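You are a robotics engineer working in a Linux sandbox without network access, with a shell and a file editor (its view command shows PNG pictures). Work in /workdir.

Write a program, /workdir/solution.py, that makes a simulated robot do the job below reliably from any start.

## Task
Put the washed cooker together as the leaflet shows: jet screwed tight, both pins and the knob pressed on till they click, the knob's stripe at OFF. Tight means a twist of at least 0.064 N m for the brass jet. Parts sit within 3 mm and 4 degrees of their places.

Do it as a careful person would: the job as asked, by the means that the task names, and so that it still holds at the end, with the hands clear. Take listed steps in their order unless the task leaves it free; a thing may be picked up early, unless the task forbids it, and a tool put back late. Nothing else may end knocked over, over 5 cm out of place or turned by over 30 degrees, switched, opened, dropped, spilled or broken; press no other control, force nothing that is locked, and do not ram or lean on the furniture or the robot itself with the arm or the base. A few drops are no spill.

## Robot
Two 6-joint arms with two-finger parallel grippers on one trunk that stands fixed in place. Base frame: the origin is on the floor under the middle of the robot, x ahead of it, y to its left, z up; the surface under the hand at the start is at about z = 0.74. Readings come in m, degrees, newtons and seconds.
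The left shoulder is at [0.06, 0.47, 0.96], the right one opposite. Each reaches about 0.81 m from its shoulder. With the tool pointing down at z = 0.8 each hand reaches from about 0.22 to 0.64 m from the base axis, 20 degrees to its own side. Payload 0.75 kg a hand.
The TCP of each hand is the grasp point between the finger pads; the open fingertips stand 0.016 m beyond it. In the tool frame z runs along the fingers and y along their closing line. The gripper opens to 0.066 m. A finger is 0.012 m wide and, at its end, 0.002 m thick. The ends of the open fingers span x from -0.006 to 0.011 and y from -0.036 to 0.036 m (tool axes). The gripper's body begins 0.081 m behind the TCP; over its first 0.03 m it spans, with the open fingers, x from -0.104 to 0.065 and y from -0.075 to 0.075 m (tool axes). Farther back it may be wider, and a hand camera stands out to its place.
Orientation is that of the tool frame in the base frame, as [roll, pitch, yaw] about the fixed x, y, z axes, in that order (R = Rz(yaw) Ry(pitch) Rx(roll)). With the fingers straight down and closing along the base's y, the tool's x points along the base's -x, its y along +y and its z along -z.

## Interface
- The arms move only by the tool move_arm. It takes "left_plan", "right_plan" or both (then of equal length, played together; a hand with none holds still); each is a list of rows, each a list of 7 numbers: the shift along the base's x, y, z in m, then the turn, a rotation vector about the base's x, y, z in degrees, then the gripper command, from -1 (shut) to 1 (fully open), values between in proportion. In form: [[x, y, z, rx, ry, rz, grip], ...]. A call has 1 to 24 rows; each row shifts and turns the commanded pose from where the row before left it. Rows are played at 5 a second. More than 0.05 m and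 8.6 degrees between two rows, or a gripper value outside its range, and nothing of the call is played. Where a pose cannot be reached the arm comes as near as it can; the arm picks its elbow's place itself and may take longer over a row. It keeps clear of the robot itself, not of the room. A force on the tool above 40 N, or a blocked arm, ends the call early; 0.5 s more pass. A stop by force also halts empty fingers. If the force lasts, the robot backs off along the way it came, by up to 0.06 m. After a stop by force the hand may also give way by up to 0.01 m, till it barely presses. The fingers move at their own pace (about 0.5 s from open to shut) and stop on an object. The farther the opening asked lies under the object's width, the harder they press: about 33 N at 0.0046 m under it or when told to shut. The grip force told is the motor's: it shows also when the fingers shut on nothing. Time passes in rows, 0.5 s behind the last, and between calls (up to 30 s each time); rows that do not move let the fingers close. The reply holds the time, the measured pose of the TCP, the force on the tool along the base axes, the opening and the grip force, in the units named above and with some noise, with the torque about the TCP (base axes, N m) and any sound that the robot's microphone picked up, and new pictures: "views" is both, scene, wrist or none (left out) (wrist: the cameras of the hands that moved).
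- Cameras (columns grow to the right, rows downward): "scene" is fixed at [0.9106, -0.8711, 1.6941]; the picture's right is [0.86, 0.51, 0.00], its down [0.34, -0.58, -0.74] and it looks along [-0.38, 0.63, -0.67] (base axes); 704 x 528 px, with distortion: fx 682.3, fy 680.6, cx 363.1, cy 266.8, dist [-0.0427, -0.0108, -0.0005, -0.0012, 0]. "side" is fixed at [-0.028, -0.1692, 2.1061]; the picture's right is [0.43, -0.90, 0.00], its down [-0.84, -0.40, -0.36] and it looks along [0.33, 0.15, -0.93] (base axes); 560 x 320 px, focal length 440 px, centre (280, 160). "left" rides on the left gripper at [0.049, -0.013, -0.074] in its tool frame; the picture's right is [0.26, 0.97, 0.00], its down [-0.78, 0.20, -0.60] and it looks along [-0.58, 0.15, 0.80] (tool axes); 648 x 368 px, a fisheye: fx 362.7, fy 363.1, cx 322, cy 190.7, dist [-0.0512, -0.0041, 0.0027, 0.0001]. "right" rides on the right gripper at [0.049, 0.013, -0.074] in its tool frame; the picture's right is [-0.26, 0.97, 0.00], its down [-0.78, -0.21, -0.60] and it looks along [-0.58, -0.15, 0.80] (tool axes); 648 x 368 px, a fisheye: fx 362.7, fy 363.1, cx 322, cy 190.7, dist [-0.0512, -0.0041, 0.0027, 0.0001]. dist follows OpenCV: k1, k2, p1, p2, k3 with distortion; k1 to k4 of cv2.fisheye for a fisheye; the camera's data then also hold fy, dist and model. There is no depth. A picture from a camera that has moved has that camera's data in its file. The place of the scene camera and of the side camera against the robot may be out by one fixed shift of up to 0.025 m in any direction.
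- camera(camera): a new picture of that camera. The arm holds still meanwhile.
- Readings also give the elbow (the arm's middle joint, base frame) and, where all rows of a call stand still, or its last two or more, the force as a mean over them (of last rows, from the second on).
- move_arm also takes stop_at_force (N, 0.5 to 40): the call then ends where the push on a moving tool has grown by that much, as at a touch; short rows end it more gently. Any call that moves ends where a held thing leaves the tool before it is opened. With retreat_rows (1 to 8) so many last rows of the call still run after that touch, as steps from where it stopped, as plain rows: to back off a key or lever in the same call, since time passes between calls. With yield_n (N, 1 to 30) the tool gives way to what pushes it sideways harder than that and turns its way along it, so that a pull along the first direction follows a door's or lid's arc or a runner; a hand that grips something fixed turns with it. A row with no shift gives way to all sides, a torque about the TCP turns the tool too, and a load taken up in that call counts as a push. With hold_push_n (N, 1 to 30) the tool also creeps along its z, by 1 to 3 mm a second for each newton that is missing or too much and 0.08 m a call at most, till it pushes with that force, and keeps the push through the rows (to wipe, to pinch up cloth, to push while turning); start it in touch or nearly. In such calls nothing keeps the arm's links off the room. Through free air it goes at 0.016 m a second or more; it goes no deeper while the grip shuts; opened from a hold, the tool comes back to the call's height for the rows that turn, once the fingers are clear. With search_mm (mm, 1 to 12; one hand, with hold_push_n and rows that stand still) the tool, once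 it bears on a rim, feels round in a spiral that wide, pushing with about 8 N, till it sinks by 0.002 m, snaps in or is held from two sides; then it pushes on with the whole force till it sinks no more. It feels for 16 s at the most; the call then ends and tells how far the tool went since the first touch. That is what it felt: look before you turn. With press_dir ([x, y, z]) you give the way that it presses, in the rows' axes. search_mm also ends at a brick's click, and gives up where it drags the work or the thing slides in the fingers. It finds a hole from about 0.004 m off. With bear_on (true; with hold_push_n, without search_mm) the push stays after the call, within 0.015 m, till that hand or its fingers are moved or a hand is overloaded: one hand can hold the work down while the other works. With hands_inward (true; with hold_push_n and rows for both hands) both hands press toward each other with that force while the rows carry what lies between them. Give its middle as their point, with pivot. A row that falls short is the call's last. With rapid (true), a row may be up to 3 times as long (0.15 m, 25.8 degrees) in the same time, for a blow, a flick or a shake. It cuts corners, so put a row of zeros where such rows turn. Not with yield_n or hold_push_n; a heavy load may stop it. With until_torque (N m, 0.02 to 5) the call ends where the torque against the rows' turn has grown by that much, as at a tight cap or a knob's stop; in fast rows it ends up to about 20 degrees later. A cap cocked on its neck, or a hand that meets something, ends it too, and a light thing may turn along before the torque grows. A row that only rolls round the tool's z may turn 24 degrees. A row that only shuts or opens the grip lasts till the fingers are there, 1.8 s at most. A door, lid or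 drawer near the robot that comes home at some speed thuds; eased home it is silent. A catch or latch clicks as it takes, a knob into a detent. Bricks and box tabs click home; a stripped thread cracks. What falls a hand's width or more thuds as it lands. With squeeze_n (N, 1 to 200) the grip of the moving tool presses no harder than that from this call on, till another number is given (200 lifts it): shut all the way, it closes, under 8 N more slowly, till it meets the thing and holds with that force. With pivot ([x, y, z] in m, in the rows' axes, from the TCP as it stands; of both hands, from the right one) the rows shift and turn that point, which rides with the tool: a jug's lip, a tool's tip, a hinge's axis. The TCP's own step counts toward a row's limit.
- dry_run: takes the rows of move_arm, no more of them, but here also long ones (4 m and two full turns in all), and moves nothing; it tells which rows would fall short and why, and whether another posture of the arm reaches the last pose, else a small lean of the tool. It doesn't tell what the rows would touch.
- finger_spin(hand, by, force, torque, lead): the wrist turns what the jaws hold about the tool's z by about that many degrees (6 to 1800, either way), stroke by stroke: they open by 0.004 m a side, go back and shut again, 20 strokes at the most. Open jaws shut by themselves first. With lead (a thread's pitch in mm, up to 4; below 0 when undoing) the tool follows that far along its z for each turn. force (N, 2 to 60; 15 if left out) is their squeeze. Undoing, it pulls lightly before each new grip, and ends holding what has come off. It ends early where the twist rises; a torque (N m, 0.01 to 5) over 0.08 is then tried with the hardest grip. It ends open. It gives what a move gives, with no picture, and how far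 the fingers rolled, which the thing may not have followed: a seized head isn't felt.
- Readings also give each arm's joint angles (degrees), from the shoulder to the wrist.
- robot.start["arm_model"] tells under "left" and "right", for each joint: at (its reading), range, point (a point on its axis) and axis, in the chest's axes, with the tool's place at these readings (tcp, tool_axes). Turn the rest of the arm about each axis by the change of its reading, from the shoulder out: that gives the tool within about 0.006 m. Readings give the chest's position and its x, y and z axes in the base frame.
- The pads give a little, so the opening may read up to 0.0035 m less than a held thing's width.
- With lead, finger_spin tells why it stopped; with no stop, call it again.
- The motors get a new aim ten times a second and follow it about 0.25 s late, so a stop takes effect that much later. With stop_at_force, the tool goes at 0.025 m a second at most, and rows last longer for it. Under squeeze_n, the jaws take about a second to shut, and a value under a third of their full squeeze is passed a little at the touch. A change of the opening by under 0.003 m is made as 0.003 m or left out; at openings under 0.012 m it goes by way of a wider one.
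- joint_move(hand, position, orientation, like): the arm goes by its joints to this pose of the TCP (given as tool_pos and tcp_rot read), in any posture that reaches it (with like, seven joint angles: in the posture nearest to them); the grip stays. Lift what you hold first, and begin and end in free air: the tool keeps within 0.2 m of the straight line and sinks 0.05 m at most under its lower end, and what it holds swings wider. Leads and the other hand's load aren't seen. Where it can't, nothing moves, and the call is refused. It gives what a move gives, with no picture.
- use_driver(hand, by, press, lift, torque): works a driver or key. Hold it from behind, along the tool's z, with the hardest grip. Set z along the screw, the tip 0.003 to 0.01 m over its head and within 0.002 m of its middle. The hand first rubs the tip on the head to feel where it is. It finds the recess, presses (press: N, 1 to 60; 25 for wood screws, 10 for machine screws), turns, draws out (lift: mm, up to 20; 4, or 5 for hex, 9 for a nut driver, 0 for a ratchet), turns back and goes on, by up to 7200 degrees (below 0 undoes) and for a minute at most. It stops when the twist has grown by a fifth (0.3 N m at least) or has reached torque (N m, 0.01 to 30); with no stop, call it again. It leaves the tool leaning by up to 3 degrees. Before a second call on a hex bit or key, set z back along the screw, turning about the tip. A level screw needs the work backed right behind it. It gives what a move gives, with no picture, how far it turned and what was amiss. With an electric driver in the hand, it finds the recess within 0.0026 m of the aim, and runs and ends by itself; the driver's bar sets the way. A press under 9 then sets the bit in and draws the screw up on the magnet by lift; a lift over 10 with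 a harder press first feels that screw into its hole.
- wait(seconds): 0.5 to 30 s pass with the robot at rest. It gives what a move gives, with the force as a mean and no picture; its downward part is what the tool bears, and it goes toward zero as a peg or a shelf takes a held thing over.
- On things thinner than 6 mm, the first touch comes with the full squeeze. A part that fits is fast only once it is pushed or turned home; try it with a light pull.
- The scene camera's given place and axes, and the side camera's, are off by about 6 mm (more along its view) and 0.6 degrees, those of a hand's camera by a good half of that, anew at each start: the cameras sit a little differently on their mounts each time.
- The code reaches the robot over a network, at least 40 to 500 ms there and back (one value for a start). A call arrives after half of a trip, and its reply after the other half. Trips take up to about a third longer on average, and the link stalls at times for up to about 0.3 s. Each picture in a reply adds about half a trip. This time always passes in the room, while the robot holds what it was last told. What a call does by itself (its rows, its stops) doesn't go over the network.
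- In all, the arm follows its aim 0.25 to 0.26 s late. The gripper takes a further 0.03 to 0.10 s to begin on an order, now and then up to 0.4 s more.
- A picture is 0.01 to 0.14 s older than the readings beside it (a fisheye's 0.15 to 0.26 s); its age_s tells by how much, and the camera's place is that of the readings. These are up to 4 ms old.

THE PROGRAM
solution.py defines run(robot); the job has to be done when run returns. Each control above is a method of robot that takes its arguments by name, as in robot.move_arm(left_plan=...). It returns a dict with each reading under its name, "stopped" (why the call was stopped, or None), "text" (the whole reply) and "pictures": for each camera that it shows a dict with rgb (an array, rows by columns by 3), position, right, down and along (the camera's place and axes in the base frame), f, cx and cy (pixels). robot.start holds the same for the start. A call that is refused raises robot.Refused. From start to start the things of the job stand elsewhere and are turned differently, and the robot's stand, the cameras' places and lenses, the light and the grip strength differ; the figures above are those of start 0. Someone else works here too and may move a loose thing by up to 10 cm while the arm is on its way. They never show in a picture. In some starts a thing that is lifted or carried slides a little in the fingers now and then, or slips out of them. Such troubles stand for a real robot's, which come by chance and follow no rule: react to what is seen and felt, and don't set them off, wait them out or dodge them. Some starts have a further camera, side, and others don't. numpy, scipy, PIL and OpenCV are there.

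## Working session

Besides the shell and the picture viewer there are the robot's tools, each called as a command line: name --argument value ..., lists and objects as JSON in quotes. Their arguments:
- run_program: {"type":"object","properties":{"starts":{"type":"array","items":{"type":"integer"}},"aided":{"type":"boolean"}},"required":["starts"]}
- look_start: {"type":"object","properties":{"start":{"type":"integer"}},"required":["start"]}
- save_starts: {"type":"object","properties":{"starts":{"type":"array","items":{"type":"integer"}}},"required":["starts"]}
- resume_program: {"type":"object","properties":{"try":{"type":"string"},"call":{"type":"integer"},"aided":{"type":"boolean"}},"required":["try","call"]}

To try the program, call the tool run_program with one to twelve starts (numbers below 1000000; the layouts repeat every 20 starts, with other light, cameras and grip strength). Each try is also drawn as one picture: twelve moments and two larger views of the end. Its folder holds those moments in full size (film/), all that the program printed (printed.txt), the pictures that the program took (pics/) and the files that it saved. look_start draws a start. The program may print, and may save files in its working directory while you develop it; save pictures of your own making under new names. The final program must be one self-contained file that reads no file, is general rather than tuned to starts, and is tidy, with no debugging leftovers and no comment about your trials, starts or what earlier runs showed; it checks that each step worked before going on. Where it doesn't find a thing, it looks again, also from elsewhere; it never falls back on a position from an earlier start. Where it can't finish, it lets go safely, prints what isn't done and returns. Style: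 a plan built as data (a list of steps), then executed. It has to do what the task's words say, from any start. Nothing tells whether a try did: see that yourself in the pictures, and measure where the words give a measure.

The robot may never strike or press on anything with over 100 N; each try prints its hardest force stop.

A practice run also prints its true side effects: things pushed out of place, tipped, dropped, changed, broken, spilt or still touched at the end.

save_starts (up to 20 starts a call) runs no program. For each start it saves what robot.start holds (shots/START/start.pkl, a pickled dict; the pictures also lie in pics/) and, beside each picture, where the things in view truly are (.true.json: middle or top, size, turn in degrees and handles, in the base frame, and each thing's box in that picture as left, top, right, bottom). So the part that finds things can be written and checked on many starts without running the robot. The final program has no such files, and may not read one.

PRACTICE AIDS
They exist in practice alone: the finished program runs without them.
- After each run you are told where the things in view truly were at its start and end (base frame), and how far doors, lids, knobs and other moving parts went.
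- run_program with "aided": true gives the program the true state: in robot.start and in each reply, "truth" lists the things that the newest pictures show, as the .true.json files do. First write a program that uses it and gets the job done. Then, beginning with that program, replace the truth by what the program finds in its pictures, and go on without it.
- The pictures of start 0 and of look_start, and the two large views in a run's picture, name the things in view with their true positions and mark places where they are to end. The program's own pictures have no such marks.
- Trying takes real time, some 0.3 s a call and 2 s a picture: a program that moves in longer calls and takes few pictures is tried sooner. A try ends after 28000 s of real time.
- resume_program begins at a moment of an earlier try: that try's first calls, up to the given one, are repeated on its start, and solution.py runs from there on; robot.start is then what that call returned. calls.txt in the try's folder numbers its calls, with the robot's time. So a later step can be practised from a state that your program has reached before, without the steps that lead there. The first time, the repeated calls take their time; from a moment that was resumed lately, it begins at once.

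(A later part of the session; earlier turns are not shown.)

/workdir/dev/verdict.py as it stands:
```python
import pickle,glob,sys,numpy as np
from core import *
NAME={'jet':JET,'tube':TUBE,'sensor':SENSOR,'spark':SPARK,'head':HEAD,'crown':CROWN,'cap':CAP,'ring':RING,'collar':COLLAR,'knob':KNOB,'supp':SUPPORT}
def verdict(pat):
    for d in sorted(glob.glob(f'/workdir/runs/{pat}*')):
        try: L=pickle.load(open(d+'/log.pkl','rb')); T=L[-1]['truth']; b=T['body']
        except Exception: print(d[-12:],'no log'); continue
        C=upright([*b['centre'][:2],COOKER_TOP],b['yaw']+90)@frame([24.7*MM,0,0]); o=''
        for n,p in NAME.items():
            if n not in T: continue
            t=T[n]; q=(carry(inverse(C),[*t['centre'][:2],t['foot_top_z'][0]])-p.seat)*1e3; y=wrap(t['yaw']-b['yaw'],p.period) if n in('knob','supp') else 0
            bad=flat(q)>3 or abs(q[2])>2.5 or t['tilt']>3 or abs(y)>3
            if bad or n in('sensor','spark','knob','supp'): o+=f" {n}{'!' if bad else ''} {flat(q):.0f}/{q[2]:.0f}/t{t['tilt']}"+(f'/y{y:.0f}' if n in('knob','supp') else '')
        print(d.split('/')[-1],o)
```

run_program --starts '[60,64,65,66,67,68,69,70,73,78,137,92]' --aided true

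```text
start 60: the program ran to its end; ended at 1936 s after 1004 calls; force stops 0; side effects: none; picture: runs/045_start60/film.png
truly, at the start (base frame, m): spare cooker body middle [0.495, 0.034, 0.785], turned -93.0 degrees; mixing tube middle [0.63, -0.381, 0.761], turned -91.0 degrees; burner head middle [0.415, -0.189, 0.755], turned -91.0 degrees; brass burner crown middle [0.414, -0.291, 0.754], turned -91.0 degrees; burner cap middle [0.466, -0.377, 0.751], turned -91.0 degrees; drip ring middle [0.584, -0.241, 0.753], turned -91.0 degrees; spare pan support middle [0.573, 0.329, 0.774], turned -89.0 degrees; knob collar middle [0.4, 0.415, 0.748], turned -89.0 degrees; brass jet middle [0.551, -0.38, 0.754], turned 89.0 degrees; spare cooker knob middle [0.378, 0.347, 0.756], turned -121.0 degrees; spark pin middle [0.402, 0.232, 0.765], turned 91.0 degrees; flame sensor middle [0.401, 0.272, 0.765], turned 91.0 degrees; pin block middle [0.402, 0.252, 0.75], turned -89.0 degrees; pan support tray middle [0.519, 0.329, 0.747], turned -89.0 degrees; burner tray middle [0.522, -0.277, 0.747], turned -91.0 degrees
truly, at the end (base frame, m): spare cooker body middle [0.495, 0.034, 0.785], turned -93.0 degrees; mixing tube middle [0.52, 0.033, 0.809], turned -32.0 degrees; burner head middle [0.52, 0.032, 0.818], turned -117.0 degrees; brass burner crown middle [0.52, 0.032, 0.828], turned -33.0 degrees; burner cap middle [0.52, 0.033, 0.84], turned -107.0 degrees; drip ring middle [0.519, 0.033, 0.819], turned -3.0 degrees; spare pan support middle [0.518, 0.032, 0.84], turned -93.0 degrees; knob collar middle [0.385, -0.048, 0.815], turned -106.0 degrees; spare cooker knob middle [0.385, -0.048, 0.832], turned -92.0 degrees; spark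 pin middle [0.485, 0.072, 0.831], turned 109.0 degrees; flame sensor middle [0.481, -0.002, 0.83], turned 96.0 degrees; pin block middle [0.401, 0.252, 0.75], turned -88.0 degrees; pan support tray middle [0.519, 0.329, 0.747], turned -89.0 degrees; burner tray middle [0.522, -0.277, 0.747], turned -91.0 degrees
flame sensor: the fingers met something beside the flame sensor
spark pin: the fingers met something beside the spark pin
drip ring: stopped in row 7 (right hand): the held thing left the tool; the commanded pose is now the measured one
The cooker is put together.

start 64: the program ran to its end; ended at 1564 s after 868 calls; force stops 0; side effects: none; picture: runs/045_start64/film.png
truly, at the start (base frame, m): spare cooker body middle [0.48, 0.024, 0.785], turned -88.0 degrees; mixing tube middle [0.626, -0.377, 0.761], turned -90.0 degrees; burner head middle [0.408, -0.188, 0.755], turned -90.0 degrees; brass burner crown middle [0.408, -0.29, 0.754], turned -90.0 degrees; burner cap middle [0.461, -0.375, 0.751], turned -90.0 degrees; drip ring middle [0.578, -0.238, 0.753], turned -90.0 degrees; spare pan support middle [0.565, 0.314, 0.774], turned -90.0 degrees; knob collar middle [0.398, 0.414, 0.748], turned 69.0 degrees; brass jet middle [0.546, -0.377, 0.754], turned 90.0 degrees; spare cooker knob middle [0.393, 0.328, 0.756], turned -90.0 degrees; spark pin middle [0.393, 0.219, 0.765], turned 90.0 degrees; flame sensor middle [0.393, 0.259, 0.765], turned 90.0 degrees; pin block middle [0.393, 0.239, 0.75], turned -90.0 degrees; burner tray middle [0.516, -0.274, 0.747], turned -90.0 degrees; pan support tray middle [0.511, 0.314, 0.747], turned -90.0 degrees
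truly, at the end (base frame, m): spare cooker body middle [0.481, 0.024, 0.785], turned -88.0 degrees; mixing tube middle [0.505, 0.025, 0.809], turned -52.0 degrees; burner head middle [0.505, 0.025, 0.818], turned -121.0 degrees; brass burner crown middle [0.505, 0.025, 0.828], turned -99.0 degrees; burner cap middle [0.505, 0.025, 0.84], turned -111.0 degrees; drip ring middle [0.505, 0.026, 0.819], turned -74.0 degrees; spare pan support middle [0.506, 0.025, 0.84], turned -179.0 degrees; knob collar middle [0.378, -0.066, 0.815], turned 81.0 degrees; brass jet middle [0.506, 0.025, 0.81], turned 95.0 degrees; spare cooker knob middle [0.378, -0.067, 0.832], turned -89.0 degrees; spark pin middle [0.468, 0.061, 0.831], turned 89.0 degrees; flame sensor middle [0.47, -0.013, 0.831], turned 56.0 degrees; pin block middle [0.391, 0.24, 0.75], turned -89.0 degrees; pan support tray middle [0.511, 0.314, 0.747], turned -90.0 degrees; burner tray middle [0.516, -0.274, 0.747], turned -90.0 degrees
burner head: stopped in row 10 (right hand): the held thing left the tool; the commanded pose is now the measured one
The cooker is put together.

start 65: the program ran to its end; ended at 1946 s after 848 calls; force stops 0; side effects: none; picture: runs/045_start65/film.png
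truly, at the start (base frame, m): spare cooker body middle [0.51, -0.02, 0.785], turned -90.0 degrees; mixing tube middle [0.752, -0.43, 0.757], turned 168.0 degrees; burner head middle [0.422, -0.223, 0.755], turned -102.0 degrees; brass burner crown middle [0.401, -0.323, 0.754], turned -102.0 degrees; burner cap middle [0.435, -0.417, 0.751], turned -102.0 degrees; drip ring middle [0.578, -0.307, 0.753], turned -102.0 degrees; spare pan support middle [0.546, 0.314, 0.774], turned 102.0 degrees; knob collar middle [0.384, 0.38, 0.748], turned -90.0 degrees; brass jet middle [0.518, -0.437, 0.754], turned 78.0 degrees; spare cooker knob middle [0.383, 0.306, 0.756], turned -90.0 degrees; spark pin middle [0.383, 0.197, 0.765], turned 90.0 degrees; flame sensor middle [0.383, 0.237, 0.765], turned 90.0 degrees; pin block middle [0.383, 0.217, 0.75], turned -90.0 degrees; burner tray middle [0.51, -0.33, 0.747], turned -102.0 degrees
truly, at the end (base frame, m): spare cooker body middle [0.51, -0.02, 0.785], turned -90.0 degrees; mixing tube middle [0.535, -0.02, 0.809], turned -146.0 degrees; burner head middle [0.535, -0.021, 0.818], turned -124.0 degrees; brass burner crown middle [0.535, -0.021, 0.828], turned -31.0 degrees; burner cap middle [0.536, -0.02, 0.84], turned -103.0 degrees; drip ring middle [0.535, -0.019, 0.819], turned -35.0 degrees; spare pan support middle [0.537, -0.019, 0.84], turned -2.0 degrees; knob collar middle [0.406, -0.108, 0.815], turned -91.0 degrees; spare cooker knob middle [0.405, -0.108, 0.832], turned -90.0 degrees; spark pin middle [0.499, 0.017, 0.832], turned 87.0 degrees; flame sensor middle [0.499, -0.057, 0.831], turned 34.0 degrees; pin block middle [0.384, 0.217, 0.75], turned -90.0 degrees; burner tray middle [0.51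, -0.33, 0.747], turned -102.0 degrees; pan support tray middle [0.503, 0.291, 0.747], turned -91.0 degrees
The cooker is put together.

start 66: the program ran to its end; ended at 1792 s after 859 calls; force stops 0; side effects: none; picture: runs/045_start66/film.png
truly, at the start (base frame, m): spare cooker body middle [0.468, -0.012, 0.785], turned -89.0 degrees; mixing tube middle [0.579, -0.435, 0.761], turned 63.0 degrees; burner head middle [0.332, -0.256, 0.755], turned -86.0 degrees; brass burner crown middle [0.338, -0.358, 0.754], turned -86.0 degrees; burner cap middle [0.397, -0.439, 0.751], turned -86.0 degrees; drip ring middle [0.505, -0.295, 0.753], turned -86.0 degrees; spare pan support middle [0.503, 0.288, 0.774], turned -88.0 degrees; knob collar middle [0.327, 0.369, 0.748], turned -88.0 degrees; brass jet middle [0.482, -0.436, 0.754], turned 94.0 degrees; spare cooker knob middle [0.366, 0.308, 0.756], turned -172.0 degrees; spark pin middle [0.335, 0.186, 0.765], turned 92.0 degrees; flame sensor middle [0.333, 0.226, 0.765], turned 92.0 degrees; pin block middle [0.334, 0.206, 0.75], turned -88.0 degrees; pan support tray middle [0.449, 0.286, 0.747], turned -88.0 degrees; burner tray middle [0.445, -0.335, 0.747], turned -86.0 degrees; cooker leaflet middle [0.755, -0.011, 0.873], turned -86.0 degrees
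truly, at the end (base frame, m): spare cooker body middle [0.468, -0.012, 0.785], turned -89.0 degrees; mixing tube middle [0.493, -0.012, 0.809], turned 113.0 degrees; burner head middle [0.493, -0.012, 0.818], turned -120.0 degrees; brass burner crown middle [0.492, -0.012, 0.828], turned -120.0 degrees; burner cap middle [0.492, -0.012, 0.84], turned -101.0 degrees; drip ring middle [0.492, -0.011, 0.819], turned -73.0 degrees; spare pan support middle [0.493, -0.012, 0.84], turned 180.0 degrees; knob collar middle [0.365, -0.102, 0.815], turned -74.0 degrees; spare cooker knob middle [0.365, -0.102, 0.832], turned -89.0 degrees; spark pin middle [0.455, 0.025, 0.831], turned 92.0 degrees; flame sensor middle [0.457, -0.049, 0.83], turned 58.0 degrees; burner tray middle [0.445, -0.335, 0.747], turned -86.0 degrees; pan support tray middle [0.449, 0.286, 0.747], turned -88.0 degrees; pin block middle [0.334, 0.208, 0.75], turned -88.0 degrees
drip ring: stopped in row 7 (right hand): the held thing left the tool; the commanded pose is now the measured one
The cooker is put together.

start 67: the program ran to its end; ended at 1505 s after 857 calls; force stops 0; side effects: none; picture: runs/045_start67/film.png
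truly, at the start (base frame, m): spare cooker body middle [0.436, -0.015, 0.785], turned -93.0 degrees; mixing tube middle [0.568, -0.435, 0.761], turned -88.0 degrees; burner head middle [0.343, -0.254, 0.755], turned -88.0 degrees; brass burner crown middle [0.347, -0.356, 0.754], turned -88.0 degrees; burner cap middle [0.403, -0.439, 0.751], turned -88.0 degrees; drip ring middle [0.515, -0.298, 0.753], turned -88.0 degrees; spare pan support middle [0.463, 0.277, 0.774], turned -1.0 degrees; knob collar middle [0.319, 0.372, 0.748], turned -90.0 degrees; brass jet middle [0.488, -0.438, 0.754], turned 92.0 degrees; spare cooker knob middle [0.319, 0.298, 0.756], turned -90.0 degrees; spark pin middle [0.319, 0.189, 0.765], turned 90.0 degrees; flame sensor middle [0.319, 0.229, 0.765], turned 90.0 degrees; pin block middle [0.319, 0.209, 0.75], turned -90.0 degrees; pan support tray middle [0.437, 0.284, 0.747], turned -90.0 degrees; burner tray middle [0.454, -0.336, 0.747], turned -88.0 degrees
truly, at the end (base frame, m): spare cooker body middle [0.435, -0.015, 0.785], turned -93.0 degrees; mixing tube middle [0.46, -0.016, 0.809], turned -41.0 degrees; burner head middle [0.46, -0.017, 0.818], turned -102.0 degrees; brass burner crown middle [0.46, -0.016, 0.828], turned -12.0 degrees; burner cap middle [0.46, -0.017, 0.84], turned -5.0 degrees; drip ring middle [0.46, -0.015, 0.819], turned -54.0 degrees; spare pan support middle [0.461, -0.016, 0.84], turned -94.0 degrees; knob collar middle [0.326, -0.098, 0.815], turned -69.0 degrees; spare cooker knob middle [0.326, -0.098, 0.832], turned -93.0 degrees; spark pin middle [0.425, 0.022, 0.831], turned 84.0 degrees; flame sensor middle [0.422, -0.052, 0.831], turned 118.0 degrees; burner tray middle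 [0.454, -0.336, 0.747], turned -88.0 degrees; pan support tray middle [0.436, 0.284, 0.747], turned -90.0 degrees; pin block middle [0.32, 0.209, 0.75], turned -93.0 degrees; blue t-shirt middle [0.513, 0.75, 0.772], its own corners (two of the hem, then the upper outer ends) [[0.434, 0.745, 0.741], [0.506, 0.754, 0.741], [0.562, 0.651, 0.741], [0.458, 0.826, 0.741]], the middle of its top edge [0.597, 0.727, 0.745], 20% lying open
burner crown: stopped in row 5 (right hand): the held thing left the tool; the commanded pose is now the measured one
burner cap: the burner cap has been moved
The cooker is put together.

start 68: the program ran to its end; ended at 1779 s after 856 calls; force stops 0; side effects: none; picture: runs/045_start68/film.png
truly, at the start (base frame, m): spare cooker body middle [0.456, -0.025, 0.785], turned -94.0 degrees; mixing tube middle [0.57, -0.433, 0.761], turned -90.0 degrees; burner head middle [0.352, -0.244, 0.755], turned -90.0 degrees; brass burner crown middle [0.352, -0.346, 0.754], turned -90.0 degrees; burner cap middle [0.405, -0.431, 0.751], turned -90.0 degrees; drip ring middle [0.522, -0.294, 0.753], turned -90.0 degrees; spare pan support middle [0.51, 0.286, 0.774], turned -164.0 degrees; knob collar middle [0.328, 0.382, 0.748], turned -84.0 degrees; brass jet middle [0.49, -0.433, 0.754], turned 90.0 degrees; spare cooker knob middle [0.336, 0.309, 0.756], turned -84.0 degrees; spark pin middle [0.348, 0.2, 0.765], turned 96.0 degrees; flame sensor middle [0.344, 0.24, 0.765], turned 96.0 degrees; burner tray middle [0.46, -0.33, 0.747], turned -90.0 degrees; pin block middle [0.346, 0.22, 0.75], turned -84.0 degrees; pan support tray middle [0.455, 0.307, 0.747], turned -84.0 degrees
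truly, at the end (base frame, m): spare cooker body middle [0.456, -0.025, 0.785], turned -94.0 degrees; mixing tube middle [0.481, -0.028, 0.809], turned -46.0 degrees; burner head middle [0.481, -0.028, 0.818], turned -70.0 degrees; brass burner crown middle [0.481, -0.028, 0.828], turned -129.0 degrees; burner cap middle [0.481, -0.029, 0.84], turned 14.0 degrees; drip ring middle [0.48, -0.028, 0.819], turned -85.0 degrees; spare pan support middle [0.48, -0.029, 0.84], turned 175.0 degrees; knob collar middle [0.345, -0.105, 0.815], turned 152.0 degrees; brass jet middle [0.481, -0.027, 0.81], turned 142.0 degrees; spare cooker knob middle [0.345, -0.106, 0.832], turned -94.0 degrees; spark pin middle [0.447, 0.012, 0.831], turned 83.0 degrees; flame sensor middle [0.441, -0.062, 0.831], turned 117.0 degrees; burner tray middle [0.46, -0.33, 0.747], turned -90.0 degrees; pan support tray middle [0.46, 0.305, 0.747], turned -84.0 degrees; pin block middle [0.351, 0.218, 0.75], turned -85.0 degrees; blue t-shirt middle [0.513, 0.749, 0.772], its own corners (two of the hem, then the upper outer ends) [[0.434, 0.745, 0.741], [0.506, 0.753, 0.741], [0.562, 0.651, 0.741], [0.458, 0.826, 0.741]], the middle of its top edge [0.597, 0.727, 0.745], 20% lying open
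The cooker is put together.

start 69: the program ran to its end; ended at 1630 s after 887 calls; force stops 0; side effects: none; picture: runs/045_start69/film.png
truly, at the start (base frame, m): spare cooker body middle [0.431, -0.029, 0.785], turned -92.0 degrees; mixing tube middle [0.487, -0.427, 0.761], turned 0.0 degrees; burner head middle [0.302, -0.244, 0.755], turned -90.0 degrees; brass burner crown middle [0.302, -0.346, 0.754], turned -90.0 degrees; burner cap middle [0.355, -0.431, 0.751], turned -90.0 degrees; drip ring middle [0.472, -0.294, 0.753], turned -90.0 degrees; spare pan support middle [0.467, 0.283, 0.774], turned -88.0 degrees; knob collar middle [0.292, 0.364, 0.748], turned -88.0 degrees; brass jet middle [0.44, -0.433, 0.754], turned 90.0 degrees; spare cooker knob middle [0.295, 0.29, 0.756], turned -88.0 degrees; spark pin middle [0.3, 0.181, 0.765], turned 92.0 degrees; flame sensor middle [0.298, 0.221, 0.765], turned 92.0 degrees; burner tray middle [0.41, -0.33, 0.747], turned -90.0 degrees; pin block middle [0.299, 0.201, 0.75], turned -88.0 degrees; cooker leaflet middle [0.718, -0.05, 0.873], turned -92.0 degrees; pan support tray middle [0.413, 0.281, 0.747], turned -88.0 degrees
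truly, at the end (base frame, m): spare cooker body middle [0.431, -0.029, 0.785], turned -92.0 degrees; mixing tube middle [0.456, -0.03, 0.809], turned 60.0 degrees; burner head middle [0.455, -0.031, 0.818], turned -97.0 degrees; brass burner crown middle [0.454, -0.031, 0.828], turned -19.0 degrees; burner cap middle [0.454, -0.03, 0.84], turned 18.0 degrees; drip ring middle [0.455, -0.03, 0.819], turned -83.0 degrees; spare pan support middle [0.455, -0.031, 0.84], turned 177.0 degrees; knob collar middle [0.322, -0.113, 0.815], turned -45.0 degrees; spare cooker knob middle [0.322, -0.113, 0.832], turned -93.0 degrees; spark pin middle [0.42, 0.008, 0.831], turned 87.0 degrees; flame sensor middle [0.417, -0.065, 0.831], turned 128.0 degrees; burner tray middle [0.41, -0.33, 0.747], turned -90.0 degrees; pan support tray middle [0.414, 0.28, 0.747], turned -88.0 degrees; pin block middle [0.299, 0.201, 0.75], turned -88.0 degrees; blue t-shirt middle [0.463, 0.749, 0.772], its own corners (two of the hem, then the upper outer ends) [[0.384, 0.745, 0.741], [0.456, 0.753, 0.741], [0.512, 0.651, 0.741], [0.408, 0.826, 0.741]], the middle of its top edge [0.547, 0.727, 0.745], 20% lying open
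The cooker is put together.

start 70: the program ran to its end; ended at 1403 s after 791 calls; force stops 0; side effects: none; picture: runs/045_start70/film.png
truly, at the start (base frame, m): spare cooker body middle [0.408, 0.028, 0.785], turned -88.0 degrees; mixing tube middle [0.527, -0.388, 0.761], turned -90.0 degrees; burner head middle [0.31, -0.199, 0.755], turned -90.0 degrees; brass burner crown middle [0.309, -0.301, 0.754], turned -90.0 degrees; burner cap middle [0.362, -0.386, 0.751], turned -90.0 degrees; drip ring middle [0.48, -0.249, 0.753], turned -90.0 degrees; spare pan support middle [0.472, 0.335, 0.774], turned -89.0 degrees; knob collar middle [0.298, 0.421, 0.748], turned -89.0 degrees; brass jet middle [0.447, -0.388, 0.754], turned 90.0 degrees; spare cooker knob middle [0.276, 0.34, 0.756], turned 160.0 degrees; spark pin middle [0.301, 0.238, 0.765], turned 91.0 degrees; flame sensor middle [0.301, 0.278, 0.765], turned 91.0 degrees; pan support tray middle [0.418, 0.334, 0.747], turned -89.0 degrees; pin block middle [0.301, 0.258, 0.75], turned -89.0 degrees; burner tray middle [0.417, -0.285, 0.747], turned -90.0 degrees; cooker leaflet middle [0.715, 0.109, 0.873], turned -87.0 degrees
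truly, at the end (base frame, m): spare cooker body middle [0.408, 0.028, 0.785], turned -88.0 degrees; mixing tube middle [0.433, 0.029, 0.809], turned -52.0 degrees; burner head middle [0.433, 0.028, 0.818], turned -52.0 degrees; brass burner crown middle [0.432, 0.028, 0.828], turned -147.0 degrees; burner cap middle [0.433, 0.029, 0.84], turned -17.0 degrees; drip ring middle [0.432, 0.03, 0.819], turned -55.0 degrees; spare pan support middle [0.433, 0.029, 0.84], turned -178.0 degrees; knob collar middle [0.306, -0.063, 0.815], turned -62.0 degrees; spare cooker knob middle [0.306, -0.063, 0.832], turned -88.0 degrees; spark pin middle [0.395, 0.065, 0.831], turned 92.0 degrees; flame sensor middle [0.397, -0.009, 0.831], turned 80.0 degrees; pan support tray middle [0.417, 0.334, 0.747], turned -89.0 degrees; pin block middle [0.3, 0.258, 0.75], turned -90.0 degrees; burner tray middle [0.417, -0.285, 0.747], turned -90.0 degrees
burner cap: the burner cap has been moved
The cooker is put together.

start 73: the program ran to its end; ended at 1591 s after 856 calls; force stops 0; side effects: none; picture: runs/045_start73/film.png
truly, at the start (base frame, m): spare cooker body middle [0.491, -0.07, 0.785], turned -90.0 degrees; mixing tube middle [0.617, -0.486, 0.761], turned -88.0 degrees; burner head middle [0.392, -0.306, 0.755], turned -88.0 degrees; brass burner crown middle [0.396, -0.408, 0.754], turned -88.0 degrees; burner cap middle [0.452, -0.491, 0.751], turned -88.0 degrees; drip ring middle [0.564, -0.349, 0.753], turned -88.0 degrees; spare pan support middle [0.537, 0.25, 0.774], turned 86.0 degrees; knob collar middle [0.385, 0.322, 0.748], turned -94.0 degrees; brass jet middle [0.537, -0.489, 0.754], turned 92.0 degrees; spare cooker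 knob middle [0.38, 0.248, 0.756], turned -94.0 degrees; spark pin middle [0.372, 0.139, 0.765], turned 86.0 degrees; flame sensor middle [0.375, 0.179, 0.765], turned 86.0 degrees; pin block middle [0.374, 0.159, 0.75], turned -94.0 degrees; pan support tray middle [0.497, 0.226, 0.747], turned -94.0 degrees
truly, at the end (base frame, m): spare cooker body middle [0.491, -0.07, 0.785], turned -90.0 degrees; mixing tube middle [0.516, -0.07, 0.809], turned -50.0 degrees; burner head middle [0.516, -0.071, 0.818], turned -59.0 degrees; brass burner crown middle [0.516, -0.071, 0.828], turned -99.0 degrees; burner cap middle [0.517, -0.071, 0.84], turned 10.0 degrees; drip ring middle [0.516, -0.069, 0.819], turned -102.0 degrees; spare pan support middle [0.516, -0.071, 0.84], turned -1.0 degrees; knob collar middle [0.386, -0.158, 0.815], turned 162.0 degrees; brass jet middle [0.516, -0.07, 0.81], turned 133.0 degrees; spare cooker knob middle [0.386, -0.158, 0.832], turned -90.0 degrees; spark pin middle [0.479, -0.033, 0.831], turned 112.0 degrees; flame sensor middle [0.479, -0.107, 0.831], turned 44.0 degrees; burner tray middle [0.503, -0.388, 0.747], turned -88.0 degrees; pin block middle [0.373, 0.162, 0.75], turned -94.0 degrees; pan support tray middle [0.497, 0.226, 0.747], turned -94.0 degrees; blue t-shirt middle [0.563, 0.699, 0.772], its own corners (two of the hem, then the upper outer ends) [[0.484, 0.695, 0.741], [0.556, 0.703, 0.741], [0.612, 0.601, 0.741], [0.508, 0.776, 0.741]], the middle of its top edge [0.647, 0.677, 0.745], 20% lying open
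The cooker is put together.

start 78: the program ran to its end; ended at 1659 s after 848 calls; force stops 0; side effects: none; picture: runs/045_start78/film.png
truly, at the start (base frame, m): spare cooker body middle [0.477, 0.028, 0.785], turned -3.0 degrees; mixing tube middle [0.57, -0.383, 0.761], turned -90.0 degrees; burner head middle [0.352, -0.194, 0.755], turned -90.0 degrees; brass burner crown middle [0.352, -0.296, 0.754], turned -90.0 degrees; burner cap middle [0.405, -0.381, 0.751], turned -90.0 degrees; drip ring middle [0.522, -0.244, 0.753], turned -90.0 degrees; spare pan support middle [0.5, 0.356, 0.774], turned -85.0 degrees; knob collar middle [0.327, 0.435, 0.748], turned -68.0 degrees; brass jet middle [0.49, -0.383, 0.754], turned 90.0 degrees; spare cooker knob middle [0.359, 0.338, 0.756], turned -4.0 degrees; spark pin middle [0.337, 0.246, 0.765], turned 95.0 degrees; flame sensor middle [0.334, 0.285, 0.765], turned 95.0 degrees; pin block middle [0.336, 0.266, 0.75], turned -85.0 degrees; pan support tray middle [0.446, 0.351, 0.747], turned -85.0 degrees; burner tray middle [0.46, -0.28, 0.747], turned -90.0 degrees
truly, at the end (base frame, m): spare cooker body middle [0.478, 0.028, 0.785], turned -3.0 degrees; mixing tube middle [0.48, 0.053, 0.809], turned -28.0 degrees; burner head middle [0.479, 0.053, 0.818], turned -121.0 degrees; brass burner crown middle [0.48, 0.053, 0.828], turned -135.0 degrees; burner cap middle [0.48, 0.053, 0.84], turned -111.0 degrees; drip ring middle [0.478, 0.054, 0.819], turned -14.0 degrees; spare pan support middle [0.478, 0.053, 0.84], turned -93.0 degrees; knob collar middle [0.56, -0.081, 0.815], turned -54.0 degrees; spare cooker knob middle [0.56, -0.081, 0.832], turned -2.0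 degrees; spark pin middle [0.44, 0.018, 0.831], turned 86.0 degrees; flame sensor middle [0.514, 0.014, 0.831], turned 30.0 degrees; pin block middle [0.336, 0.265, 0.75], turned -86.0 degrees; pan support tray middle [0.446, 0.351, 0.747], turned -85.0 degrees; burner tray middle [0.46, -0.28, 0.747], turned -90.0 degrees
The cooker is put together.

start 137: the program ran to its end; ended at 1737 s after 938 calls; force stops 0; side effects: none; picture: runs/045_start137/film.png
truly, at the start (base frame, m): spare cooker body middle [0.471, -0.024, 0.785], turned -86.0 degrees; mixing tube middle [0.66, -0.437, 0.752], turned 84.0 degrees; burner head middle [0.352, -0.244, 0.755], turned -90.0 degrees; brass burner crown middle [0.352, -0.346, 0.754], turned -90.0 degrees; burner cap middle [0.405, -0.431, 0.751], turned -90.0 degrees; drip ring middle [0.522, -0.294, 0.753], turned -90.0 degrees; spare pan support middle [0.508, 0.302, 0.774], turned -83.0 degrees; knob collar middle [0.338, 0.366, 0.748], turned -38.0 degrees; brass jet middle [0.49, -0.433, 0.754], turned 90.0 degrees; spare cooker knob middle [0.317, 0.296, 0.756], turned -173.0 degrees; spark pin middle [0.349, 0.187, 0.765], turned 97.0 degrees; flame sensor middle [0.344, 0.227, 0.765], turned 97.0 degrees; pin block middle [0.346, 0.207, 0.75], turned -83.0 degrees; pan support tray middle [0.454, 0.296, 0.747], turned -83.0 degrees; burner tray middle [0.46, -0.33, 0.747], turned -90.0 degrees
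truly, at the end (base frame, m): spare cooker body middle [0.471, -0.024, 0.785], turned -86.0 degrees; mixing tube middle [0.496, -0.023, 0.809], turned 64.0 degrees; burner head middle [0.496, -0.023, 0.818], turned -119.0 degrees; brass burner crown middle [0.497, -0.023, 0.828], turned -12.0 degrees; burner cap middle [0.496, -0.023, 0.84], turned 12.0 degrees; drip ring middle [0.496, -0.022, 0.819], turned -64.0 degrees; spare pan support middle [0.497, -0.023, 0.84], turned -177.0 degrees; knob collar middle [0.372, -0.12, 0.815], turned -34.0 degrees; spare cooker knob middle [0.373, -0.12, 0.832], turned -86.0 degrees; spark pin middle [0.456, 0.012, 0.831], turned 101.0 degrees; flame sensor middle [0.462, -0.062, 0.831], turned 53.0 degrees; burner tray middle [0.46, -0.33, 0.747], turned -90.0 degrees; pan support tray middle [0.454, 0.296, 0.747], turned -83.0 degrees; pin block middle [0.347, 0.207, 0.75], turned -82.0 degrees; blue t-shirt middle [0.513, 0.749, 0.772], its own corners (two of the hem, then the upper outer ends) [[0.434, 0.745, 0.741], [0.506, 0.753, 0.741], [0.562, 0.651, 0.741], [0.458, 0.826, 0.741]], the middle of its top edge [0.597, 0.727, 0.745], 20% lying open
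The cooker is put together.

start 92: the program ran to its end; ended at 1795 s after 890 calls; force stops 0; side effects: none; picture: runs/045_start92/film.png
truly, at the start (base frame, m): spare cooker body middle [0.465, 0.07, 0.785], turned -89.0 degrees; mixing tube middle [0.558, -0.338, 0.761], turned 4.0 degrees; burner head middle [0.344, -0.16, 0.755], turned -87.0 degrees; brass burner crown middle [0.349, -0.262, 0.754], turned -87.0 degrees; burner cap middle [0.406, -0.344, 0.751], turned -87.0 degrees; drip ring middle [0.516, -0.201, 0.753], turned -87.0 degrees; spare pan support middle [0.512, 0.341, 0.774], turned -170.0 degrees; knob collar middle [0.336, 0.464, 0.748], turned 33.0 degrees; brass jet middle [0.491, -0.342, 0.754], turned 93.0 degrees; spare cooker knob middle [0.345, 0.389, 0.756], turned -93.0 degrees; spark pin middle [0.339, 0.28, 0.765], turned 87.0 degrees; flame sensor middle [0.341, 0.32, 0.765], turned 87.0 degrees; pin block middle [0.34, 0.3, 0.75], turned -93.0 degrees; pan support tray middle [0.462, 0.368, 0.747], turned -93.0 degrees; burner tray middle [0.456, -0.24, 0.747], turned -87.0 degrees; cooker leaflet middle [0.758, 0.103, 0.873], turned -88.0 degrees
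truly, at the end (base frame, m): spare cooker body middle [0.466, 0.07, 0.785], turned -89.0 degrees; mixing tube middle [0.491, 0.07, 0.809], turned 63.0 degrees; burner head middle [0.491, 0.071, 0.818], turned -124.0 degrees; brass burner crown middle [0.492, 0.071, 0.828], turned -37.0 degrees; burner cap middle [0.492, 0.071, 0.84], turned -108.0 degrees; drip ring middle [0.49, 0.071, 0.819], turned -97.0 degrees; spare pan support middle [0.49, 0.071, 0.84], turned -179.0 degrees; knob collar middle [0.361, -0.019, 0.815], turned 19.0 degrees; spare cooker knob middle [0.362, -0.019, 0.832], turned -89.0 degrees; spark pin middle [0.454, 0.107, 0.831], turned 78.0 degrees; flame sensor middle [0.454, 0.033, 0.832], turned 62.0 degrees; pin block middle [0.337, 0.301, 0.75], turned -93.0 degrees; pan support tray middle [0.462, 0.368, 0.747], turned -93.0 degrees; burner tray middle [0.456, -0.24, 0.747], turned -87.0 degrees
flame sensor: the flame sensor sits askew
flame sensor: the flame sensor sits askew
The cooker is put together.
```

```bash
cd /workdir; cp -r src tmp/src_v2; cd dev; python3 -c "
from verdict import *
verdict('045')"; cd ../runs; grep -c . 045_start*/log.txt | head -0; for d in 045_start*; do echo "$d: $(grep -E 'RECOVER|HEARD.*(pop|thud|crack)' $d/log.txt | cut -c1-70 | tr '\n' ';')"; done
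```

```text
045_start137  sensor 1/0/t2 spark 0/0/t1 knob 1/0/t0/y0 supp 2/1/t0/y-1
045_start60  sensor 0/-1/t1 spark 1/0/t0 knob 1/0/t0/y1 supp 2/1/t0/y0
045_start64  sensor 0/-1/t1 spark 1/0/t1 knob 1/0/t0/y-1 supp 0/1/t0/y-1
045_start65  sensor 1/0/t0 spark 1/1/t1 knob 0/0/t0/y0 supp 3/1/t0/y-2
045_start66  sensor 1/-1/t0 spark 0/0/t1 knob 1/0/t0/y0 supp 1/1/t0/y-1
045_start67  sensor 1/0/t0 spark 1/0/t1 knob 1/0/t0/y0 supp 1/1/t0/y-1
045_start68  sensor 1/0/t1 spark 1/0/t1 knob 0/0/t0/y0 supp 2/1/t0/y-1
045_start69  sensor 1/0/t1 spark 0/0/t1 knob 1/0/t0/y-1 supp 1/1/t0/y-1
045_start70  sensor 0/-1/t1 spark 1/0/t0 knob 1/0/t0/y0 supp 0/1/t0/y0
045_start73  sensor 0/0/t1 spark 0/0/t1 knob 0/0/t0/y0 supp 1/1/t0/y-1
045_start78  sensor 0/0/t0 spark 1/0/t0 knob 1/0/t0/y1 supp 1/1/t0/y0
045_start92  sensor 0/1/t0 spark 1/0/t1 knob 1/0/t0/y0 supp 1/1/t0/y0
045_start137: 
045_start60: [433]   RECOVER  the fingers met something beside the flame sensor ;[477]   RECOVER  the fingers met something beside the spark pin ;[664]   RECOVER  stopped in row 7 (right hand): the held thing left th;
045_start64: [453]    HEARD thud;[453]   RECOVER  stopped in row 10 (right hand): the held thing left t;
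045_start65: 
045_start66: [586]   RECOVER  stopped in row 7 (right hand): the held thing left th;
045_start67: [478]   RECOVER  stopped in row 5 (right hand): the held thing left th;[536]   RECOVER  the burner cap has been moved ;
045_start68: 
045_start69: 
045_start70: [508]   RECOVER  the burner cap has been moved ;
045_start73: 
045_start78: 
045_start92: [418]   RECOVER  the flame sensor sits askew ;[460]   RECOVER  the flame sensor sits askew ;
```

View /workdir/runs/045_start92/film.png

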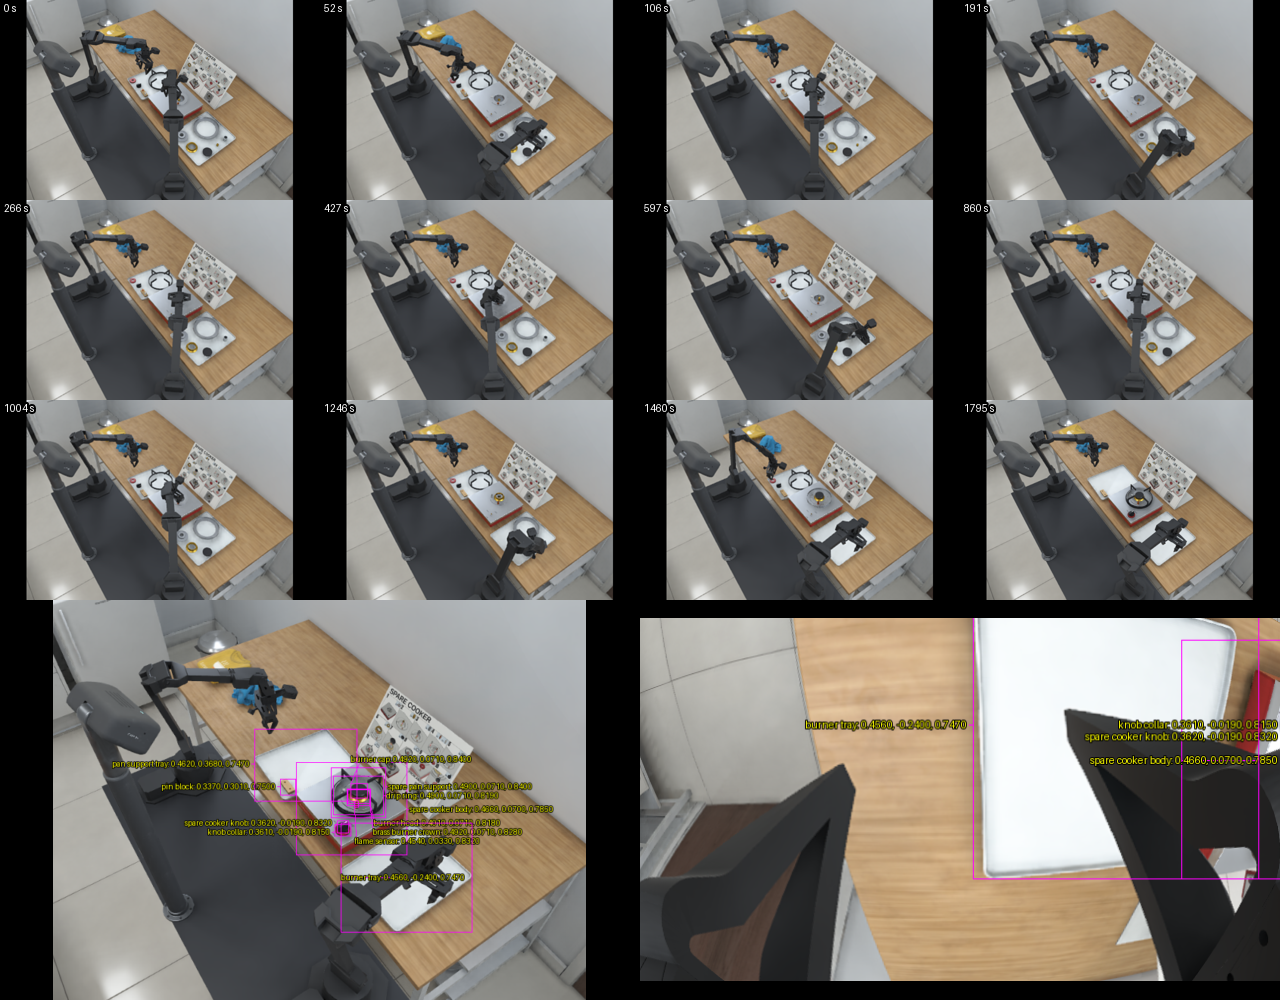

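```bash
cd /workdir/runs; awk '/STEP sensorS/{f=1} /STEP head/{f=0} f' 045_start60/log.txt | cut -c1-160; echo; awk '/STEP sensorS/{f=1} /STEP sparkS/{f=0} f' 045_start92/log.txt | cut -c1-160; for d in 045_start60 045_start64 045_start66 045_start67; do grep -B3 -A2 "RECOVER  stopped" $d/log.txt | cut -c1-140; echo; done
```

```text
[418] STEP sensorS 869s
[422]   find_cooker right [ 0.1  0.3  0.   0.   0.  -0.2]
[424]   see_cooker True [ 0.1 -0.1  0.   0.   0.   0.1] 368/0.73
[431]   settle 7 [-1.   0.5 -0.4  0.   0.2  0.3]
[433]   sink [ 1.   1.6 24.2  0.5 -0.5  0.4] F [3.8, 4.3, 1.6] 368/0.73
[433]   RECOVER  the fingers met something beside the flame sensor 
[436]   again sensorS 1
[440]   find_cooker left [-0.7  0.   0.   0.   0.  -0. ]
[442]   see_cooker True [ 0.4 -0.1  0.   0.   0.   0.1] 378/0.76
[443]   settle 1 [ 0.5  0.   0.3 -0.  -0.3 -0.1]
[450]   sink [-0.6 -0.1 -0.3  0.3 -0.3  0.2] F [-1.2, 2.5, 1.0] 378/0.76
[456]   left T-seat [ 0.2  0.3 -0.5] yaw -171 Ttilt 1 -> T-seat [ 0.2  0.3 -0.5] yaw -171 Ttilt 1
[465]   inspect [ 0.  -0.   0.3] [ 0.3 -1.  -0. ] 136/0.78 cooker 336/0.74 355/0. | T-seat [ 0.2  0.3 -0.5] yaw -171 Ttilt 1
[465] STEP sparkS 932s
[469]   find_cooker right [-0.1  0.   0.   0.   0.  -0.1]
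[471]   see_cooker True [-0.1  0.1  0.   0.   0.  -0.1] 298/0.67
[475]   settle 4 [0.2 0.2 0.4 0.  0.4 0. ]
[477]   sink [ 1.   1.9 25.2  0.8 -0.2  0.2] F [3.3, 5.2, 1.5] 298/0.67
[477]   RECOVER  the fingers met something beside the spark pin 
[480]   again sparkS 1
[484]   find_cooker left [-0.4 -0.1  0.   0.   0.  -0.2]
[486]   see_cooker True [0.2 0.3 0.  0.  0.  0. ] 337/0.67
[489]   settle 3 [ 0.2 -0.6 -0.8 -0.2 -0.  -0. ]
[496]   sink [-0.3  0.1  1.5  0.1  0.1 -0.1] F [0.8, -0.9, 2.8] 337/0.67
[502]   left T-seat [0.3 0.4 0.5] yaw -158 Ttilt 1 -> T-seat [0.3 0.4 0.5] yaw -158 Ttilt 1
[511]   inspect [-0.2  0.3  0.1] [ 0.1  1.7 -0. ] 121/0.66 cooker 401/0.76 376/0. | T-seat [0.3 0.4 0.5] yaw -158 Ttilt 1

[379] STEP sensorS 899s
[383]   find_cooker right [0.4 0.  0.  0.  0.  0.1]
[385]   see_cooker True [-0.3  0.2  0.   0.   0.   0.1] 328/0.67
[387]   settle 2 [ 0.2 -0.1 -0.8 -0.5 -0.1 -0.2]
[394]   sink [-0.7 -1.7 -3.8 -0.5  0.4  0. ] F [7.8, 11.2, -1.3] 328/0.67
[400]   left T-seat [-1.3  1.2  0.5] yaw 150 Ttilt 6 -> T-seat [-1.3  1.2  0.5] yaw 150 Ttilt 6
[409]   inspect [ 0.1 -0.5  0.8] [-5.6 -3.1 -0. ] 119/0.67 cooker 304/0.68 352/0. | T-seat [-1.3  1.2  0.5] yaw 150 Ttilt 6
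[418]   inspect [ 0.2 -0.5  1. ] [-5.6 -3.9  0. ] 114/0.67 cooker 368/0.70 304/0. | T-seat [-1.3  1.2  0.5] yaw 150 Ttilt 6
[418]   RECOVER  the flame sensor sits askew 
[421]   again sensorS 1
[425]   find_cooker left [ 0.7  0.1  0.   0.   0.  -0.1]
[427]   see_cooker True [0. 0. 0. 0. 0. 0.] 374/0.76
[429]   settle 2 [ 0.3 -0.3 -0.4  0.1 -0.  -0. ]
[436]   sink [-0.7  0.4 -0.4  0.   0.2  0.1] F [2.2, -2.6, 1.5] 374/0.76
[442]   left T-seat [-1.3  1.2  0.5] yaw 150 Ttilt 6 -> T-seat [-1.3  1.2  0.5] yaw 150 Ttilt 6
[451]   inspect [ 0.2 -0.5  0.9] [-4.7 -3.  -0. ] 126/0.75 cooker 305/0.74 324/0. | T-seat [-1.3  1.2  0.5] yaw 150 Ttilt 6
[460]   inspect [ 0.3 -0.9  0.9] [-5.9 -3.7 -0. ] 118/0.71 cooker 356/0.68 364/0. | T-seat [-1.3  1.2  0.5] yaw 150 Ttilt 6
[460]   RECOVER  the flame sensor sits askew 
[463]   again sensorS 2
[467]   find_cooker right [ 0.3 -0.3  0.   0.   0.  -0. ]
[469]   see_cooker True [-0.   0.2  0.   0.   0.  -0.1] 304/0.66
[470]   settle 1 [ 0.5 -0.6  0.3 -0.2 -0.  -0.2]
[477]   sink [ 0.4 -0.5 -0.  -0.1 -0.1 -0.3] F [1.2, 2.7, 2.7] 304/0.66
[483]   left T-seat [0.7 0.2 0.5] yaw 151 Ttilt 2 -> T-seat [-0.3  0.2  0.5] yaw 151 Ttilt 2
[492]   inspect [-0.1  0.2  1. ] [-0.6  1.5  0. ] 126/0.71 cooker 314/0.70 353/0. | T-seat [-0.3  0.2  0.5] yaw 151 Ttilt 2
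[656]   sink [ 0.   0.2  1.1 -0.  -0.1 -0.3] F [-7.1, -5.3, 4.7] 69/0.57 239/0.66
[663]   held [-6.5 -0.2  1.  -0.5 -0.4 -3.4] 34/0.42 15/0.19 19/0.22 21 open 1.7 T-err [-2.4 -2.2  2. ] Ttilt 0
[664]    STOP stopped in row 7 (right hand): the held thing left the tool; the commanded pose 
[664]   RECOVER  stopped in row 7 (right hand): the held thing left the tool; the commanded pose is now the {'name': 'drip ring', 'centre': 
[668]   again ring 1
[674]     examine 2 0.25 0.25 at [558.1 -38.3 871.4] tilt 29 0

[448]   sink [ 0.9  0.4  0.  -0.1  0.1  0. ] F [-3.8, -2.5, 4.3] 208/0.72 424/0.71
[453]    STOP stopped in row 10 (right hand): the held thing left the tool; the commanded pose
[453]    HEARD thud
[453]   RECOVER  stopped in row 10 (right hand): the held thing left the tool; the commanded pose is now th {'name': 'burner head', 'centre'
[457]   again head 1
[463]     examine 2 0.75 0.75 at [ 399.2 -182.8  756.3] tilt 0 26

[575]   settle 2 [-0.  -0.2  0.2 -0.1  0.  -0.2]
[581]   sink [ 0.5 -0.4  1.1 -0.1 -0.1 -0.6] F [-1.1, -1.6, 5.7] 67/0.61 246/0.70
[586]    STOP stopped in row 7 (right hand): the held thing left the tool; the commanded pose 
[586]   RECOVER  stopped in row 7 (right hand): the held thing left the tool; the commanded pose is now the {'name': 'drip ring', 'centre': 
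[590]   again ring 1
[596]     examine 2 0.70 0.70 at [ 497.1 -294.5  750.8] tilt 0 -15

[467]   settle 2 [ 0.3  0.1 -0.3 -0.1 -0.   0.2]
[473]   sink [ 0.3 -0.3 -0.7  0.  -0.4  0.1] F [1.8, 1.5, 1.7] 229/0.83 419/0.72
[478]    STOP stopped in row 5 (right hand): the held thing left the tool; the commanded pose 
[478]   RECOVER  stopped in row 5 (right hand): the held thing left the tool; the commanded pose is now the {'name': 'brass burner crown', '
[482]   again crown 1
[488]     examine 2 0.78 0.78 at [ 347.6 -349.6  754.4] tilt 0 -2
```

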